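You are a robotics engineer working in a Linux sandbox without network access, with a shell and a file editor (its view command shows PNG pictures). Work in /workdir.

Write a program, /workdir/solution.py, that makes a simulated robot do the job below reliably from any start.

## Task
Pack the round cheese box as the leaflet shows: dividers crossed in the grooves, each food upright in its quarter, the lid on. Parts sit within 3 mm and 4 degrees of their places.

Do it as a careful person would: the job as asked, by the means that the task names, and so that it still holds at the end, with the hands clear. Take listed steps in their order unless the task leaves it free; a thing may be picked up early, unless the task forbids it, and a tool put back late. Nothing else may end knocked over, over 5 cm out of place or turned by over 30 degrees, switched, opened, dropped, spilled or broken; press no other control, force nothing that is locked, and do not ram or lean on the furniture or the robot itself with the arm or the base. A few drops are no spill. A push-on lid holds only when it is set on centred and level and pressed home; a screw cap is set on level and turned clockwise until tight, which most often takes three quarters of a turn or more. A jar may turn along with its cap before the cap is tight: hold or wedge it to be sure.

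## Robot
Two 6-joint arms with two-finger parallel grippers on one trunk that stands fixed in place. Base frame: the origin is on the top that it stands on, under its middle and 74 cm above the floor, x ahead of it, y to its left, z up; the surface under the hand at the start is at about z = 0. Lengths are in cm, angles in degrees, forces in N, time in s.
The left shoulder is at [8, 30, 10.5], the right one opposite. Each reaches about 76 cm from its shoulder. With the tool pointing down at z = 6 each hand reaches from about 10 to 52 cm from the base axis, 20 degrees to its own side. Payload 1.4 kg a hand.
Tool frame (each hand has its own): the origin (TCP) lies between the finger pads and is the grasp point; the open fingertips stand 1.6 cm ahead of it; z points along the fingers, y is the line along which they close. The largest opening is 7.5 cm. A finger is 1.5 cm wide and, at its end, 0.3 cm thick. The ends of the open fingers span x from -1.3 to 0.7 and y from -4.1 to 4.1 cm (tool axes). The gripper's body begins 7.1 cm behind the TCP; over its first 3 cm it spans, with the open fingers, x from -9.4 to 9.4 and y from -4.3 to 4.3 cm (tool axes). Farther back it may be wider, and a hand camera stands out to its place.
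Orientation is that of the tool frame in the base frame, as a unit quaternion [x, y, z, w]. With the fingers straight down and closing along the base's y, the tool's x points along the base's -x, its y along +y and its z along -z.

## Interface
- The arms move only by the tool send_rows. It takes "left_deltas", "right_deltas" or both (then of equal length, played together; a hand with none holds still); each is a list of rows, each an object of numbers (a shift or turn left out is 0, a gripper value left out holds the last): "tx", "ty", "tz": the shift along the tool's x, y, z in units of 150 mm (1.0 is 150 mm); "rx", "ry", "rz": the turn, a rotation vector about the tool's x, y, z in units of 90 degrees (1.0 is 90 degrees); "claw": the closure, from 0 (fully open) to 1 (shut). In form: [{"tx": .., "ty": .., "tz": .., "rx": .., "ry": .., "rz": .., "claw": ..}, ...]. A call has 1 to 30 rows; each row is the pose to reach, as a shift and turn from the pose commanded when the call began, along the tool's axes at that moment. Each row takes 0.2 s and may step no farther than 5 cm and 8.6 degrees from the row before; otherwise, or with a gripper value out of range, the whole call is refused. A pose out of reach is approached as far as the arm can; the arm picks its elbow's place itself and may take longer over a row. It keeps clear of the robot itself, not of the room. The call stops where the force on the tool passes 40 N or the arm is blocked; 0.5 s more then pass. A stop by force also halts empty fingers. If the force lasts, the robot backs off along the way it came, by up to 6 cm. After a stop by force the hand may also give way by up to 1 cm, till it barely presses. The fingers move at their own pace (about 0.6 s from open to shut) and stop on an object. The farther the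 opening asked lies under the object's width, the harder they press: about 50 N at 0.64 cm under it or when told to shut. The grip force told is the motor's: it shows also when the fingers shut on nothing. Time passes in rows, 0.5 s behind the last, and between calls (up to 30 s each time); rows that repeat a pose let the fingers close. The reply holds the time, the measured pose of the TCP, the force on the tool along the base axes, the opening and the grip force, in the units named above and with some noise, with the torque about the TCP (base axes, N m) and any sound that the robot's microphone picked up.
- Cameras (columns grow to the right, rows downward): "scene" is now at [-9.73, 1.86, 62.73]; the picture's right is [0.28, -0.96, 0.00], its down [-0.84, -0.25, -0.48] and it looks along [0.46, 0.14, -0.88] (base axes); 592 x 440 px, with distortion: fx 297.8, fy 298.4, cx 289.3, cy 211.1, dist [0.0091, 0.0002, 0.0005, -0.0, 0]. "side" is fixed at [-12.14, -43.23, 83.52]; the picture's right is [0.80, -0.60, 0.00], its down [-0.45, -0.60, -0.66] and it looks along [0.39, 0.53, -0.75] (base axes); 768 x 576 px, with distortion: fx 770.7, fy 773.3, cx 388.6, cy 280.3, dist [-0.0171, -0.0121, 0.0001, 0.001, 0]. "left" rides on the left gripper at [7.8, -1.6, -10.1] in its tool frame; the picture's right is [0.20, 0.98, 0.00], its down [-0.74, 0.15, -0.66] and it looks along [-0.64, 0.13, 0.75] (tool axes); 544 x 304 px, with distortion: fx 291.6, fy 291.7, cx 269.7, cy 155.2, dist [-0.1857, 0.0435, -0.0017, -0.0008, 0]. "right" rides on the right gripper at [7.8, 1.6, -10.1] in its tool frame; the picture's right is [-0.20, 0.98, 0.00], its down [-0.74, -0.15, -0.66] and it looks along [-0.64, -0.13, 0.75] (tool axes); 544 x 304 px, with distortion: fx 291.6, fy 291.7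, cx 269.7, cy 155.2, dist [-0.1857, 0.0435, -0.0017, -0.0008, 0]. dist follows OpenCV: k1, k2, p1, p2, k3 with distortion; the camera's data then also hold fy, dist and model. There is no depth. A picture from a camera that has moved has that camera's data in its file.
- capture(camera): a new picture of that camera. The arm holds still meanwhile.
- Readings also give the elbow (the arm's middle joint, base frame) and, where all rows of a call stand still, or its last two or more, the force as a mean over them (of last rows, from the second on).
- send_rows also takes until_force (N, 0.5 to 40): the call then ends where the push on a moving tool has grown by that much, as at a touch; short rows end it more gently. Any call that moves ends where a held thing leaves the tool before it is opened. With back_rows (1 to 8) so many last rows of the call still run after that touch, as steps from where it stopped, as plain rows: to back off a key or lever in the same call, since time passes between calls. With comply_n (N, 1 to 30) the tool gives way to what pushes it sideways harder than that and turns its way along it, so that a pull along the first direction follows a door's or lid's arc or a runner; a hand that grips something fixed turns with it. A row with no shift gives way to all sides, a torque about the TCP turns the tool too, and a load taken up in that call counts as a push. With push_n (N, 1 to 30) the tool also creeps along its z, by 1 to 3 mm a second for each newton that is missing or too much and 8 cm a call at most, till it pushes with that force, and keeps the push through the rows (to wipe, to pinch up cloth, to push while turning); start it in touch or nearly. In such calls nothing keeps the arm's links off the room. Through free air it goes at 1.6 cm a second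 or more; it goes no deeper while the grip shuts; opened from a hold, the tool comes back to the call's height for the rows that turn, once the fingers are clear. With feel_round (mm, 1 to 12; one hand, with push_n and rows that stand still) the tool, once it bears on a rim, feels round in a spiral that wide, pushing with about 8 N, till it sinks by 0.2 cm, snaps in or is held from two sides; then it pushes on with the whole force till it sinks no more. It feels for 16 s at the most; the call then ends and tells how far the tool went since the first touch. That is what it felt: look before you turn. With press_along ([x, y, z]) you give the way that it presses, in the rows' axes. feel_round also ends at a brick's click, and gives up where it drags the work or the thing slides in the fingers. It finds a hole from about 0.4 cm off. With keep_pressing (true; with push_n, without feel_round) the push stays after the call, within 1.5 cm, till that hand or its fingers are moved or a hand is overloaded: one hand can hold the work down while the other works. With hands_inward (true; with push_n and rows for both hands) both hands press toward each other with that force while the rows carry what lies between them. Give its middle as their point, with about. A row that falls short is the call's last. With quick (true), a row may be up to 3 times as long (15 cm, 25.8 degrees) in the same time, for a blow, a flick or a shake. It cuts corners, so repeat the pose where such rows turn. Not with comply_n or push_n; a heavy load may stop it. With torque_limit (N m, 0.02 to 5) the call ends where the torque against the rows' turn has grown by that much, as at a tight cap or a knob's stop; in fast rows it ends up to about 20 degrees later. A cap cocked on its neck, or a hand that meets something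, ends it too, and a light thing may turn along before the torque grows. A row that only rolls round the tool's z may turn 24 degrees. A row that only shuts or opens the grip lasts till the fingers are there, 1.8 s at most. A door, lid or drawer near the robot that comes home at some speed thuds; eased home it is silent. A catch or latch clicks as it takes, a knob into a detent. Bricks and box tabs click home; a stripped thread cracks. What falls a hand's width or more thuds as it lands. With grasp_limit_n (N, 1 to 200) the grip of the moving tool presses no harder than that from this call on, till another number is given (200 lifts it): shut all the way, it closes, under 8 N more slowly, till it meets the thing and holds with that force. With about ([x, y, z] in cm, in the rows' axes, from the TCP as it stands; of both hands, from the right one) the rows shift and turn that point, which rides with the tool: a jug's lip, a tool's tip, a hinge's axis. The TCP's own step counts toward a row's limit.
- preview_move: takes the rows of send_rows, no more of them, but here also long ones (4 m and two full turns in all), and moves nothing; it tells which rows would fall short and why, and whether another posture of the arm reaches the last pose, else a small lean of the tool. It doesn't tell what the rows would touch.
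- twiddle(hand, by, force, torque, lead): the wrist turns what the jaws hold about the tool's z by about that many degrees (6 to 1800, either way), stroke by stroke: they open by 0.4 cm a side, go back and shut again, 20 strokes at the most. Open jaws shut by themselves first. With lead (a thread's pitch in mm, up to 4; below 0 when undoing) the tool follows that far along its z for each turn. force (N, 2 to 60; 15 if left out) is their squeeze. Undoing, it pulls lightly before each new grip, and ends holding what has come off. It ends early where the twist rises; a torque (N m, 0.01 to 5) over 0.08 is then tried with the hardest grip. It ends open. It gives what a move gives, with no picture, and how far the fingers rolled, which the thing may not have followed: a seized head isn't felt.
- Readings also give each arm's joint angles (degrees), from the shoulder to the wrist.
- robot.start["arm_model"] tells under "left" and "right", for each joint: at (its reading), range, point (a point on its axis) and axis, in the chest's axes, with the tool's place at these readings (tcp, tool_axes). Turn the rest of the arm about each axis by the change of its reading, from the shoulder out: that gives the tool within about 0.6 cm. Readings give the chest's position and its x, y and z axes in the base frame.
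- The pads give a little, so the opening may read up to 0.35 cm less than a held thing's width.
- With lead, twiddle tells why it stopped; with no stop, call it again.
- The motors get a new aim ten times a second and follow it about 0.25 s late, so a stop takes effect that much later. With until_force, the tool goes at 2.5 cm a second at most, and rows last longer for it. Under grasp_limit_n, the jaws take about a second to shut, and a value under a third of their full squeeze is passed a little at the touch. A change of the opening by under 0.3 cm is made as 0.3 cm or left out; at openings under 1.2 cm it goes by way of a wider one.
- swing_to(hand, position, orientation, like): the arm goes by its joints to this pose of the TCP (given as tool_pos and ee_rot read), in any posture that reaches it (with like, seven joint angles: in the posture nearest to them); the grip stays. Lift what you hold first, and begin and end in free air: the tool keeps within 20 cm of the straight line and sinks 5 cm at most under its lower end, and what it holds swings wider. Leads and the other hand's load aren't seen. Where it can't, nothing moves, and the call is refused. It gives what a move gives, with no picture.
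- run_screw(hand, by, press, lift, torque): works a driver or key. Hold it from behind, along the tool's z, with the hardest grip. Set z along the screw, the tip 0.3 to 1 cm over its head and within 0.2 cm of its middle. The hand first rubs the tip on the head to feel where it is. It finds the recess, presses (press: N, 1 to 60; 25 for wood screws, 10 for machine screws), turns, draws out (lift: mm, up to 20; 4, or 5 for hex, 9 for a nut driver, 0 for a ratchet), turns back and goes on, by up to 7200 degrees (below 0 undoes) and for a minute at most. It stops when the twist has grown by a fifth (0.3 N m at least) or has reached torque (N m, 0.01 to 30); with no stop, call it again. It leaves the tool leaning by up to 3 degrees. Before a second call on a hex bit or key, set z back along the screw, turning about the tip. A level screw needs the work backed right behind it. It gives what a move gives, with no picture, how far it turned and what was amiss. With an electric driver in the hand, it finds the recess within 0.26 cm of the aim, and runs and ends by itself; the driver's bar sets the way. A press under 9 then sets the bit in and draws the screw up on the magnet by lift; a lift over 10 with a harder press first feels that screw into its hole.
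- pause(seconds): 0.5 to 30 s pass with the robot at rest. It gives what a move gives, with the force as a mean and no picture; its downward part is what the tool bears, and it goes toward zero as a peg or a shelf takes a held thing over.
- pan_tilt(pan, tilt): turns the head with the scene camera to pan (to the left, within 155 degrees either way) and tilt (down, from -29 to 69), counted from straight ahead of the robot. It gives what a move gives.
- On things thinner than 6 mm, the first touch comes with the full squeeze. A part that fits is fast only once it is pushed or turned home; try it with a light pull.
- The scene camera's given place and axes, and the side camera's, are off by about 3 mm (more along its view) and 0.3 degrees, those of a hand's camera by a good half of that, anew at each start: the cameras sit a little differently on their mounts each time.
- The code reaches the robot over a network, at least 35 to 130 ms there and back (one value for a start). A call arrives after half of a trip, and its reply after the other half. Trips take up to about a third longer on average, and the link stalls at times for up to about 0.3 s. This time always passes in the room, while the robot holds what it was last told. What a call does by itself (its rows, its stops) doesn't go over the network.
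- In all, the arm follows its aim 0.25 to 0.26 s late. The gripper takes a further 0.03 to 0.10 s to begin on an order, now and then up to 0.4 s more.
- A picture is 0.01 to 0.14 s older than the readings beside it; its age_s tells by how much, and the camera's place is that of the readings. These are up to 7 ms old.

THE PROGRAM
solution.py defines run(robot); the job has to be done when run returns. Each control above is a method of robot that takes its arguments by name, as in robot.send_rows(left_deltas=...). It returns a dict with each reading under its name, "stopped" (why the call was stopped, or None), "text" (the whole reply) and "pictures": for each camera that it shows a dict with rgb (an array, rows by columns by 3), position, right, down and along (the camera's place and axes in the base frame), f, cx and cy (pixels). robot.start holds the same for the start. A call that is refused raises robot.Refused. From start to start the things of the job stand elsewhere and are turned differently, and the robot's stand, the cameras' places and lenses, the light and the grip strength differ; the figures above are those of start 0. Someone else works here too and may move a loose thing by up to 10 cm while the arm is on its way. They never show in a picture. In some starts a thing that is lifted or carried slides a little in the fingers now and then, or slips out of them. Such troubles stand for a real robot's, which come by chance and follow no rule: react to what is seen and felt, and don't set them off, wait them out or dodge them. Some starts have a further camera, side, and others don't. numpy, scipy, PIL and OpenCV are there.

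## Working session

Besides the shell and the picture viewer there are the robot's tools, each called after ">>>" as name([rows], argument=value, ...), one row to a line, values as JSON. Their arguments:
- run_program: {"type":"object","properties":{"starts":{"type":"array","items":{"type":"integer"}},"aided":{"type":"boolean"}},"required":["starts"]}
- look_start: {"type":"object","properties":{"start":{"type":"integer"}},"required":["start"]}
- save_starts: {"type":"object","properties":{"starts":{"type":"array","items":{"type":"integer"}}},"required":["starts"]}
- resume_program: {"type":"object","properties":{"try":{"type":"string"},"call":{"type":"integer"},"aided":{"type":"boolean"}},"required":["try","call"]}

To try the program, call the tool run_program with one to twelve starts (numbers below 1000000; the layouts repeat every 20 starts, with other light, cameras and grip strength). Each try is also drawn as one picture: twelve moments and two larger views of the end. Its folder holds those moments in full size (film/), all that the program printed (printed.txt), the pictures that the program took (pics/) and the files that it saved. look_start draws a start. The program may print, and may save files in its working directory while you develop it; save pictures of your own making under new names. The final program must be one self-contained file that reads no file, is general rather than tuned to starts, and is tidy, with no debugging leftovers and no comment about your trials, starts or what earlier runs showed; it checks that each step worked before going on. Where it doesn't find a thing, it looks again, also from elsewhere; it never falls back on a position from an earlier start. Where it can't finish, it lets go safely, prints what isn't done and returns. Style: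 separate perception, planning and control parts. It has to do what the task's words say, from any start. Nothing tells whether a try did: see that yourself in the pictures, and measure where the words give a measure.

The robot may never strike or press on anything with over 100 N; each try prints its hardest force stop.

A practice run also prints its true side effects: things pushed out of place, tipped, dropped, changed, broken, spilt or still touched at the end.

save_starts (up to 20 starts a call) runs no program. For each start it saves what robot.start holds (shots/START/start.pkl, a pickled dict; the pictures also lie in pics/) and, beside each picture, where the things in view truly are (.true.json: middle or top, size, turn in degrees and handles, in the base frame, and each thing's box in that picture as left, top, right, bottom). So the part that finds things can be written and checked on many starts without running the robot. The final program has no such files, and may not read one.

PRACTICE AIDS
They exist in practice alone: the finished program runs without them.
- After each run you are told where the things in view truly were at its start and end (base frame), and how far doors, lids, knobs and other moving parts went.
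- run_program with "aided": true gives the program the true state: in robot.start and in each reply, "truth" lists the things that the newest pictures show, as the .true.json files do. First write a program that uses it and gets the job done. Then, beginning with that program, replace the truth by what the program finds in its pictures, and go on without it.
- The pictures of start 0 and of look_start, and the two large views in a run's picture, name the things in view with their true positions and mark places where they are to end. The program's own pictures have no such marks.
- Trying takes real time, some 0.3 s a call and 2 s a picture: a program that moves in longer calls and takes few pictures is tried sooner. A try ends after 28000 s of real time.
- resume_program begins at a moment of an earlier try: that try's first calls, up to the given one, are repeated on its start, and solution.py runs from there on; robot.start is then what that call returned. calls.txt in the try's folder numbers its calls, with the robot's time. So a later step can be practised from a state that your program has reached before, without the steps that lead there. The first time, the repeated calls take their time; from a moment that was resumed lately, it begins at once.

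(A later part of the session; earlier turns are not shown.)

>>> run_program(starts=[12], aided=true)

```text
start 12: the program ran to its end; ended at 608 s after 352 calls; force stops 0; side effects: picnic lid is still touched; picture: runs/009_start12/film.png
truly, at the start (base frame, cm): round cheese box middle [23.2, 29.5, 2.8], turned -85.0 degrees; notched divider middle [31.0, 2.9, 2.6], turned -88.0 degrees; notched divider middle [35.5, 3.1, 2.6], turned -88.0 degrees; waxed cheddar truckle middle [15.0, -2.7, 2.3], turned -88.0 degrees; cracker stack middle [14.6, 7.3, 2.5], turned -88.0 degrees; herb goat cheese middle [23.7, -2.4, 2.2], turned -88.0 degrees; fig chutney jar middle [23.3, 7.6, 2.6], turned -88.0 degrees; round box lid middle [23.1, 56.5, 2.4], turned -84.0 degrees; picnic cheese box leaflet middle [49.1, 30.0, 13.3], turned -90.0 degrees; picnic tray middle [24.3, 2.7, 1.0], turned -88.0 degrees; lid tray middle [23.1, 56.5, 0.6], turned -84.0 degrees
truly, at the end (base frame, cm): round cheese box middle [23.1, 29.5, 2.8], turned -85.0 degrees; notched divider middle [23.1, 29.5, 2.7], turned -85.0 degrees; notched divider middle [23.1, 29.5, 2.7], turned 5.0 degrees; waxed cheddar truckle middle [26.5, 26.6, 2.4], turned -43.0 degrees; cracker stack middle [26.2, 32.7, 2.6], turned 24.0 degrees; herb goat cheese middle [19.7, 32.5, 2.3], turned -66.0 degrees; fig chutney jar middle [20.0, 26.1, 2.7], turned 12.0 degrees; round box lid middle [23.2, 29.6, 7.2], turned -148.0 degrees; picnic tray middle [24.3, 2.7, 1.0], turned -88.0 degrees; picnic cheese box leaflet middle [49.1, 30.0, 13.3], turned -90.0 degrees; lid tray middle [23.1, 56.5, 0.6], turned -84.0 degrees
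t608 setback: the left hand was stopped: out of reach
{self.hand} hand was stopped: {stopped or 'out of reach'}")
<run_path>.Setback: the left hand was stopped: out of reach

A 0.16/0.1 B 0.13/3.4 cheddar 0.17/1.8 crackers 0.07/0.0 goat 0.17/0.6 jar 0.16/0.6 t608 cpu43 pics56 calls352
```

```bash
cd /workdir; wc -l src/*; ls runs dev
```

```text
  126 src/p0_geometry.py
  404 src/p1_models.py
  499 src/p2_perception.py
  184 src/p3_planning.py
   97 src/p4_control.py
  209 src/p5_job.py
 1519 total
dev:
build.py
c1.py
common.py
dbg.py
e1.py
e2.py
e2b.py
e3.py
e4.py
e5.py
e6.py
ed.py
fit_004_start1.pkl
fit_004_start14.pkl
fit_004_start3.pkl
fit_all.pkl
fit_all2.pkl
g1.py
g1.txt
g22.txt
harness.py
ims.pkl
kin.py
l1.py
l2.py
leaf.py
list.py
m0.png
m1.png
mont.py
mv.py
p6.png
p7.png
per.py
reach.py
show.sh
sol.py
t1.py
t2.py
t3.py
t4.py
t5.py
x1.py
x2.py
x3.py
x4.py
xl.py
z.png

runs:
002_start0
003_start11
004_start1
004_start14
004_start3
005_start3
006_start12
007_start12
008_start12
009_start12
```

```bash
cd /workdir; cat src/p0_geometry.py src/p1_models.py
```

```text
"""Pack the round cheese box: two crossed dividers, four foods, then the lid.

The file has these parts:
  geometry    poses and rotations
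  models      the shapes of the arms and of the things
  perception  edge fits in the pictures, fused into one belief about things and arm errors
  planning    grips, viewpoints and routes that are in reach and clear of everything
  control     moving one arm and its fingers
  job         the steps of the leaflet, each checked, and recovery from setbacks

Lengths are in cm, angles in degrees, forces in N. Poses are 4 x 4 matrices, or stacks of them.
"""
from collections import namedtuple

import cv2
import numpy as np
from scipy.spatial.transform import Rotation

HANDS = ("left", "right")


class Setback(Exception):
    """A step did not work out; the job looks around again and retries."""


# ======================================================================================
# Geometry
# ======================================================================================

X, Y, Z = np.eye(3)


def unit(v):
    return v / (np.linalg.norm(v, axis=-1, keepdims=True) + 1e-12)


def dot(a, b):
    return (a * b).sum(-1)


def wrap(angle, period=360):
    return (angle + period / 2) % period - period / 2


def heading(v):
    return np.degrees(np.arctan2(v[..., 1], v[..., 0]))


def level(angle):
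    """The level unit vector with this heading."""
    a = np.radians(angle)
    return np.stack([np.cos(a), np.sin(a), np.zeros_like(a)], -1)


def rotation(vector):
    vector = np.asarray(vector, float)
    matrices = Rotation.from_rotvec(vector.reshape(-1, 3), degrees=True).as_matrix()
    return matrices.reshape(vector.shape[:-1] + (3, 3))


def about(axis, angle):
    return rotation(np.multiply.outer(angle, axis))


def pose(R=np.eye(3), p=(0, 0, 0)):
    R, p = np.asarray(R, float), np.asarray(p, float)
    T = np.zeros(np.broadcast_shapes(R.shape[:-2], p.shape[:-1]) + (4, 4))
    T[..., :3, :3], T[..., :3, 3], T[..., 3, 3] = R, p, 1
    return T


def invert(T):
    R = np.swapaxes(T[..., :3, :3], -1, -2)
    return pose(R, -dot(R, T[..., None, :3, 3]))


def apply(T, points):
    return points @ np.swapaxes(T[..., :3, :3], -1, -2) + T[..., None, :3, 3]


def twist(x):
    """The pose given by a shift and a rotation vector."""
    return pose(rotation(x[..., 3:]), x[..., :3])


def untwist(T):
    turn = Rotation.from_matrix(T[..., :3, :3].reshape(-1, 3, 3)).as_rotvec(degrees=True)
    return np.concatenate([T[..., :3, 3], turn.reshape(T.shape[:-2] + (3,))], -1)


def raised(T, height):
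    return pose(p=np.multiply.outer(height, Z)) @ T


def tilt_of(T):
    return np.degrees(np.arccos(np.clip(T[2, 2], -1, 1)))


def grid(*axes):
    """All combinations of the values, as one array per axis."""
    return [a.ravel() for a in np.meshgrid(*axes, indexing="ij")]


FINGERS_DOWN = np.diag([-1.0, 1.0, -1.0])


def tool_pose(p, yaw, pitch, roll=0.0):
    """The hand's camera looks towards yaw; a positive pitch points the fingers that way too."""
    return pose(about(Z, yaw) @ about(-Y, pitch) @ about(X, roll) @ FINGERS_DOWN, p)


def tool_angles(T):
    R = T[..., :3, :3] @ FINGERS_DOWN
    return (heading(R[..., 0]), np.degrees(np.arcsin(R[..., 2, 0])),
            np.degrees(np.arctan2(R[..., 2, 1], R[..., 2, 2])))


def read_tool(reply, hand):
    return pose(Rotation.from_quat(reply[hand + "_ee_rot"]).as_matrix(), reply[hand + "_tool_pos"])


def read_camera(picture):
    axes = np.array([picture["right"], picture["down"], picture["along"]]).T
    return pose(Rotation.from_matrix(axes).as_matrix(), picture["position"])


# ======================================================================================
# Models: the arms
# ======================================================================================

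MAX_OPENING = 7.5
# Cross sections of a finger in the tool frame: z, x of its back, x of its front, thickness.
FINGER = np.array([(1.6, 0.6, -0.5, 0.3), (-0.9, 0.65, -3.1, 0.75), (-3.0, 0.7, -5.8, 1.5),
                   (-5.5, 0.7, -9.0, 2.3), (-9.0, 0.7, -9.0, 2.3)])
PALM = np.array([(x, y, z) for x in (0.7, -3, -6, -9.5) for y in (-5, -2.5, 0, 2.5, 5)
                 for z in (-6.5, -9)])


def finger_corners(z, opening):
    """Corners of both fingers' cross sections at the heights z, indexed [finger, height, corner]."""
    back, front, thick = (np.interp(z, FINGER[::-1, 0], FINGER[::-1, k]) for k in (1, 2, 3))
    return np.array([[(x, side * (opening / 2 + y), z) for x in (back, front) for y in (0 * z, thick)]
                     for side in (-1, 1)]).transpose(0, 3, 1, 2)


class Linkage:
    """Closed-form kinematics of one arm: a turning base, three pitch joints, a side and a roll joint."""

    MIN_BEND = 22
    UPPER_ARM, WHOLE_ARM, HAND = slice(0, 6), slice(0, -4), slice(-3, None)  # parts of the chain of links

    def __init__(self, start, hand):
        model, used = start["arm_model"][hand], [0, 1, 3, 4, 5, 6]
        points = np.array(model["point"])[used] + start["chest position"]
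        axes = np.array(model["axis"])[used]
        tool = pose(np.array(model["tool_axes"]).T, np.add(model["tcp"], start["chest position"]))
        wrist = points[5] + axes[5] * dot(points[4] - points[5], axes[5])
        self.wrist = apply(invert(tool), wrist[None])[0]
        self.base = points[0] * (1, 1, 0)
        self.shoulder = np.linalg.norm((points[1] - points[0])[:2]), points[1, 2]
        self.lengths = np.linalg.norm(np.diff([*points[1:4], wrist], axis=0), axis=1)
        zero = self.solve(tool)[0] - np.array(model["at"])[used]
        self.limits = np.array(model["range"])[used] + zero[:, None]
        self.limits[0] = -120, 120
        self.limits[2, 0] = self.MIN_BEND
        self.mount = invert(read_tool(start, hand)) @ read_camera(start["pictures"][hand])

    def solve(self, T):
        """Joint angles, a point on each joint's axis, and the axes, for the tool pose T."""
        upper, fore, short = self.lengths
        wrist = T[..., :3, :3] @ self.wrist + T[..., :3, 3]
        out = unit((wrist - self.base) * (1, 1, 0))
        across, fingers = np.cross(Z, out), T[..., :3, 2]
        down = unit(fingers - across * dot(fingers, across)[..., None])
        side_axis = np.cross(down, across)
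        shoulder = self.base + out * self.shoulder[0] + Z * self.shoulder[1]
        knuckle = wrist - short * down
        span = np.linalg.norm(knuckle - shoulder, axis=-1)
        bend = np.arccos(np.clip((span ** 2 - upper ** 2 - fore ** 2) / (2 * upper * fore), -1, 1))
        lean = (np.arctan2(dot(knuckle - shoulder, out), (knuckle - shoulder)[..., 2])
                - np.arctan2(fore * np.sin(bend), upper + fore * np.cos(bend)))
        elbow = shoulder + upper * (out * np.sin(lean)[..., None] + Z * np.cos(lean)[..., None])
        dip = np.pi - np.arctan2(dot(down, out), -down[..., 2])
        angles = np.stack([np.arctan2(out[..., 1], out[..., 0]), lean, bend, dip - lean - bend,
                           np.arcsin(dot(fingers, across)),
                           np.arctan2(dot(side_axis, T[..., :3, 1]), -dot(side_axis, T[..., :3, 0]))], -1)
        points = np.stack(np.broadcast_arrays(self.base, shoulder, elbow, knuckle, wrist, wrist), -2)
        axes = np.stack(np.broadcast_arrays(Z, across, across, across, side_axis, fingers), -2)
        return np.degrees(angles), points, axes

    def slack(self, T):
        """Degrees left to the nearest joint limit; negative when T is out of reach."""
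        angles = self.solve(T)[0]
        return np.minimum(angles - self.limits[:, 0], self.limits[:, 1] - angles).min(-1)

    def gravity(self, T):
        """Rough torque (N m) of the arm's weight about each joint."""
        _, points, axes = self.solve(T)
        hand = T[:3, :3] @ (self.wrist + 4.6 * Z) + T[:3, 3]
        loads = [((points[1] + points[2]) / 2, 0.8, 1), (points[2], 0.5, 1),
                 ((points[2] + points[3]) / 2, 0.6, 2), (points[3], 0.4, 2), (hand, 0.9, 5)]
        return sum(dot(axes, np.cross(centre - points, -0.0981 * mass * Z)) * (np.arange(6) <= joint)
                   for centre, mass, joint in loads)

    def links(self, T):
        """Centres and radii of a chain of balls that covers the arm, the hand's motor and its camera."""
        points = self.solve(T)[1]
        motor, stalk, camera = np.moveaxis(apply(T, np.array(
            [self.wrist + 5.5 * Z, self.mount[:3, 3] * (0.4, 0.5, 1.1), self.mount[:3, 3]])), -2, 0)
        chain = [(points[..., 0, :] + 6 * Z, 5.5)]
        for a, b, count, radius in ((1, 2, 5, 4.8), (2, 3, 5, 4.5), (3, 4, 2, 4.0)):
            chain += [(points[..., a, :] + (points[..., b, :] - points[..., a, :]) * k / count, radius)
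                      for k in range(count)]
        chain += [(points[..., 4, :], 4.0), (motor, 3.5), (stalk, 2.0), (camera, 2.3)]
        return np.stack([c for c, _ in chain], -2), np.array([r for _, r in chain])

    def balls(self, T, opening):
        """The same for the whole arm, with points along the edges of its fingers."""
        centres, radii = self.links(T)
        heights = np.r_[np.arange(1.6, -2.5, -0.4), -3, -4, -5.5]
        hand = np.vstack([finger_corners(heights, opening).reshape(-1, 3), PALM])
        sizes = np.r_[np.zeros(len(hand) - len(PALM)), np.full(len(PALM), 0.8)]
        return np.concatenate([apply(T, hand), centres], -2), np.r_[sizes, radii]


# ======================================================================================
# Models: the things
# ======================================================================================
# A thing's frame has its origin under its middle, z up. Colours are "tones": the logarithms of
# brightness, of red over green and of green over blue, less those of the wooden table.
# An edge is a row of: point, tangent, a direction across it, and the way the tone changes in
# that direction (zero if it may change in any way).
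# A patch is a row of: point, tone, tolerance.

ANY, BRIGHTER, GREENER, YELLOWER = np.array([(0, 0, 0), (1, 0, 0), (-0.45, -0.89, 0), (0.5, 0.4, 0.77)])
WOOD = (0.0, 0.0, 0.0, 0.4, 0.06, 0.09)
TRAY_FLOOR = 0.4


def edges_along(points, tangents, across, change):
    return np.hstack(np.broadcast_arrays(points, tangents, np.array(across, float), change))


def line_edges(a, b, count, across, change):
    a, b = np.array(a, float), np.array(b, float)
    return edges_along(a + np.outer((np.arange(count) + 0.5) / count, b - a), unit(b - a), across, change)


def spokes(count):
    return level((np.arange(count) + 0.5) * 360 / count)


def ring_edges(out, radius, z, across, change):
    return edges_along(out * radius + z * Z, np.cross(Z, out), across, change)


def facing(out, eye, radius):
    """The spokes on the side of a cylinder that the eye sees squarely."""
    return out[out @ eye > radius + 0.2 * np.hypot(*eye[:2])]


def drum_edges(eye, radius, low, high, fillet, count=40, top=True, foot=True):
    """The outline of an upright cylinder with rounded rims."""
    out, rows = spokes(count), []
    far = out @ eye < radius
    for z, arc, wanted in ((high - fillet, out[far], top), (low + fillet, out[~far], foot)):
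        if wanted:
            core, tangent = arc * (radius - fillet) + z * Z, np.cross(Z, arc)
            normal = unit(np.cross(tangent, eye - core))
            normal *= np.sign(dot(normal, arc))[:, None]
            rows.append(edges_along(core + fillet * normal, tangent, normal, ANY))
    distance = np.hypot(*eye[:2])
    if distance > radius + 1:
        for side in level(heading(eye) + np.array([-1, 1]) * np.degrees(np.arccos(radius / distance))):
            rows.append(line_edges(side * radius + (low + fillet) * Z, side * radius + (high - fillet) * Z,
                                   max(2, round(2 * (high - low))), side, ANY))
    return np.vstack(rows)


def patches_at(points, colour):
    return np.hstack([points, np.tile(colour, (len(points), 1))])


def block_distance(points, centre, half):
    gap = np.abs(points - centre) - half
    return np.linalg.norm(np.maximum(gap, 0), axis=-1) + np.minimum(gap.max(-1), 0)


def drum_distance(points, radius, low, high, bore=None):
    r = np.hypot(points[..., 0], points[..., 1])
    radial = r - radius if bore is None else np.maximum(r - radius, bore - r)
    axial = np.maximum(low - points[..., 2], points[..., 2] - high)
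    return np.hypot(np.maximum(radial, 0), np.maximum(axial, 0)) + np.minimum(np.maximum(radial, axial), 0)


class Thing:
    """A shape that can be found in pictures and kept clear of."""

    name = ""
    radius = height = 0.0
    symmetry = 0  # the least turn about z that leaves it unchanged; 0 for a round thing

    def edges(self, eye):
        """The edges that show from the eye, which is given in the thing's frame."""
        raise NotImplementedError

    def patches(self, eye):
        """Spots of known colour that show from the eye."""
        raise NotImplementedError

    def distance(self, points):
        """Signed distance from the thing's surface."""
        return drum_distance(points, self.radius, 0, self.height)

    def outline(self):
        """Points round its underside."""
        return spokes(16) * self.radius


class Box(Thing):
    name, radius, height = "box", 8.7, 5.6
    bore, floor, rib_radius, rib_top = 8.33, 0.42, 7.54, 4.8
    band = (-0.95, -0.5, -0.12, 0.45, 0.2, 0.16)

    def __init__(self):
        self.grooves_known = False

    def shows_inside(self, eye, edges):
        points = edges[:, :3]
        at_rim = points + (eye - points) * ((self.height - points[:, 2]) / (eye[2] - points[:, 2]))[:, None]
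        return edges[np.hypot(at_rim[:, 0], at_rim[:, 1]) < self.bore - 0.2]

    def groove_edges(self, eye):
        rows = [np.zeros((0, 12))]
        for out in level(np.arange(4) * 90.0):
            if out @ eye < 5.5:
                for side in (np.cross(Z, out), np.cross(out, Z)):
                    for offset, across in ((0.264, side), (0.70, -side)):
                        foot = out * self.rib_radius + side * offset
                        rows.append(line_edges(foot + Z, foot + 4.1 * Z, 12, across, BRIGHTER))
        return self.shows_inside(eye, np.vstack(rows))

    def edges(self, eye):
        out = spokes(120)
        far, near, floor = out[out @ eye < 6], out[out @ eye > 11], out[::2][out[::2] @ eye < 5]
        rows = [ring_edges(far, self.bore, self.height, far, BRIGHTER),
                ring_edges(out, self.radius, self.height, out, ANY),
                ring_edges(near, 8.75, 1.226, Z, GREENER), ring_edges(near, 8.75, 3.309, -Z, GREENER),
                self.shows_inside(eye, ring_edges(floor, self.bore, self.floor, -floor, BRIGHTER))]
        return np.vstack(rows + [self.groove_edges(eye)] * self.grooves_known)

    def patches(self, eye):
        return np.vstack([patches_at(facing(spokes(24), eye, 8.75) * 8.75 + 2.27 * Z, self.band),
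                          patches_at(spokes(12) * 8.52 + self.height * Z, (0.1, 0, 0, 0.5, 0.08, 0.12))])

    def distance(self, points):
        ribs = np.stack([np.abs(points[..., :2]).max(-1), np.abs(points[..., :2]).min(-1), points[..., 2]], -1)
        return np.minimum.reduce([drum_distance(points, self.radius, 0, self.height, self.bore),
                                  drum_distance(points, self.radius, 0, self.floor),
                                  block_distance(ribs, (8.0, 0, 2.4), (0.45, 0.7, 2.4))])


class Leaflet(Thing):
    """The leaflet's foot runs along x, and it leans back towards y."""

    name, radius, height, symmetry = "leaflet", 21.0, 26.5, 360
    slope = about(-X, 29)
    paper = (0.2, -0.1, -0.18, 0.25, 0.04, 0.05)

    def edges(self, eye):
        up, half = self.slope[:, 2], self.radius * X
        return np.vstack([line_edges(0.4 * up - half, 0.4 * up + half, 40, up, (0.4, -0.45, -0.8))]
                         + [line_edges(s * half + up, s * half + 12 * up, 12, s * X, ANY) for s in (-1, 1)])

    def patches(self, eye):
        row = np.outer(np.linspace(-19.5, 19.5, 10), X)
        return np.vstack([patches_at(row + 2.2 * self.slope[:, 2], self.paper),
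                          patches_at(row[::3] - 1.5 * Y, WOOD),
                          patches_at(np.outer((-23, 23), X) + Y, WOOD)])

    def distance(self, points):
        return block_distance(points @ self.slope, (0, 5, 15), (self.radius, 5, 16))


class Part(Thing):
    """A thing to be packed."""

    width = 0.0     # between the fingers
    squeeze = 0.0   # of the grip
    approach = 2.0  # by how much the fingers are wider than it when they come for it
    release = 1.2   # the same when they let go
    seat = None     # its pose in the packed box, whose x points right and y away from the robot

    def grips(self):
        """Tool poses in the part's frame to choose from, and how well each holds it."""
        raise NotImplementedError

    def turns(self):
        """Turns about z that leave it unchanged."""
        return pose(about(Z, np.arange(0.0, 360, self.symmetry or 7.5)))


class Divider(Part):
    radius, height, width, symmetry, squeeze = 8.2, 4.4, 0.4, 180, 40
    entry, overtravel, push = Box.rib_top, 0.4, 8
    colour = (-0.5, 0.1, 0.09, 0.55, 0.07, 0.1)

    def __init__(self, name, notch_up, yaw):
        self.name, self.notch_up = name, notch_up
        self.seat = pose(about(Z, yaw), Box.floor * Z)

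    def notch_edges(self, eye, up):
        y, (low, high) = np.sign(eye[1]) * 0.2, (2.4, 4.1) if up else (0.3, 2.0)
        return np.vstack([line_edges((x, y, low), (x, y, high), 5, X, ANY) for x in (-0.27, 0.27)])

    def edges(self, eye):
        near, top = np.sign(eye[1]) * 0.2, self.height
        rows = [self.notch_edges(eye, self.notch_up)]
        for s in (-1, 1):
            rows += [line_edges((0.8 * s, -near, top), (7.8 * s, -near, top), 18, -near * Y, ANY),
                     line_edges((0.8 * s, near, top), (7.8 * s, near, top), 18, -near * Y, BRIGHTER)]
            if abs(eye[1]) > 1:
                rows.append(line_edges((0.8 * s, near, 0), (7.8 * s, near, 0), 18, -Z, ANY))
            end = s * self.radius * X + (-near if s * eye[0] > self.radius else near) * Y
            rows.append(line_edges(end + 0.4 * Z, end + 4.0 * Z, 12, s * X, ANY))
        return np.vstack(rows)

    def patches(self, eye):
        x, z = grid((-7.4, -5, -2.5, 2.5, 5, 7.4), (2.2, 3.6))
        return patches_at(np.c_[x, 0 * x, z], self.colour)

    def distance(self, points):
        return block_distance(points, (0, 0, self.height / 2), (self.radius, self.width / 2, self.height / 2))

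    def outline(self):
        return np.outer(np.linspace(-self.radius, self.radius, 17), X)

    def grips(self):
        offset, pitch = grid((-3.2, -2.6, 2.6, 3.2), np.arange(-10.0, 41, 5))
        tips = np.c_[offset, 0 * offset, 0 * offset + self.height - 2.1]
        merit = -np.abs(pitch - 18) / 60 - np.abs(offset) / 10 + 0.1 * (offset > 0)
        return tool_pose(tips, 0, pitch) @ pose(p=-FINGER[0, 0] * Z), merit


class Food(Part):
    """A round food; rings are its printed edges: radius, height and the change of tone upwards."""

    approach, release = 1.6, 0.45

    def __init__(self, name, quarter, radius, height, fillet, squeeze, top, side, rings=()):
        self.name, self.radius, self.height, self.fillet = name, radius, height, fillet
        self.top, self.side, self.rings = top, side, rings
        self.width, self.squeeze = 2 * radius, squeeze
        self.seat = pose(p=(3.25 * quarter[0], 3.25 * quarter[1], Box.floor))

    def silhouette(self, eye):
        return drum_edges(eye, self.radius, 0, self.height, self.fillet)

    def edges(self, eye):
        near = facing(spokes(40), eye, self.radius)
        return np.vstack([self.silhouette(eye)]
                         + [ring_edges(near, r, z, Z, change) for r, z, change in self.rings])

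    def patches(self, eye):
        z, colour = self.side
        return np.vstack([patches_at(spokes(8) * (self.radius - 0.7) + self.height * Z, self.top),
                          patches_at(facing(spokes(12), eye, self.radius) * self.radius + z * Z, colour)])

    def grips(self):
        shift, depth, pitch = grid((-0.4, 0.0, 0.4), (1.3, 1.7), np.arange(10.0, 41, 5))
        tips = np.c_[shift, 0 * shift, self.height - depth]
        merit = -np.abs(pitch - 20) / 100 - np.abs(shift) / 4 + depth / 4
        return tool_pose(tips, 0, pitch) @ pose(p=-FINGER[0, 0] * Z), merit


class Jar(Food):
    cap_radius, cap_foot = 2.03, 3.33

    def silhouette(self, eye):
        return np.vstack([drum_edges(eye, self.cap_radius, self.cap_foot, self.height, 0.05, foot=False),
                          drum_edges(eye, self.radius, 0, 3.2, 0.2, top=False)])


class Lid(Part):
    name, radius, height, width, squeeze = "lid", 9.14, 4.0, 2.54, 40
    entry, overtravel, push = Box.height, 2.5, 15
    top, knob_foot = 1.62, 2.5
    seat = pose(p=4.4 * Z)

    def edges(self, eye):
        out = spokes(100)
        near = facing(out, eye, self.radius)
        return np.vstack([drum_edges(eye, self.width / 2, self.knob_foot, self.height, 0.25, count=24),
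                          ring_edges(out, self.radius, self.top, out, ANY),
                          ring_edges(near, self.radius, 0, Z, ANY),
                          ring_edges(out, 7.29, self.top, out, GREENER),
                          ring_edges(out, 7.64, self.top, -out, GREENER)])

    def patches(self, eye):
        return np.vstack([patches_at(spokes(4) * 0.6 + self.height * Z, (-0.7, 0.12, -0.1, 0.45, 0.1, 0.12)),
                          patches_at(spokes(8) * 8.4 + self.top * Z, (0.2, -0.01, 0.03, 0.35, 0.06, 0.09))])

    def distance(self, points):
        return np.minimum(drum_distance(points, self.radius, 0, self.top),
                          drum_distance(points, self.width / 2, 0, self.height))

    def grips(self):
        pitch = np.arange(5.0, 36, 5)
        return tool_pose((self.top + 0.65) * Z, 0, pitch) @ pose(p=-FINGER[0, 0] * Z), -np.abs(pitch - 18) / 60


def leaflet_steps():
    """The parts in the order in which the leaflet packs them, each with its seat."""
    red, white = (-0.6, 0.7, -0.22, 0.6, 0.3, 0.12), (0.25, -0.11, -0.17, 0.45, 0.05, 0.07)
    return [
        Divider("divider with its notch up", True, 0),
        Divider("divider with its notch down", False, 90),
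        Food("cheddar", (1, 1), 2.28, 3.72, 0.28, 6, red, (2.0, red)),
        Food("crackers", (-1, 1), 2.155, 4.05, 0.05, 6,
             (0.12, 0.08, 0.18, 0.35, 0.06, 0.08), (2.0, (-0.7, -0.6, -0.6, 0.6, 0.3, 0.25)),
             [(2.15, 1.15, -YELLOWER), (2.15, 2.85, YELLOWER), (2.13, 4.03, BRIGHTER)]),
        Food("goat cheese", (-1, -1), 2.1, 3.5, 0.15, 5,
             white, (2.4, (-0.1, -0.08, -0.14, 0.45, 0.06, 0.08)), [(2.06, 3.46, BRIGHTER)]),
        Jar("jar", (1, -1), 2.09, 4.27, 0.05, 12,
            (-0.2, 0.1, 0.58, 0.7, 0.12, 0.25), (1.5, (-0.3, -0.07, -0.12, 0.6, 0.08, 0.12)),
            [(2.09, 0.67, BRIGHTER), (2.09, 2.28, -BRIGHTER), (2.03, 3.33, YELLOWER)]),
        Lid(),
    ]
```

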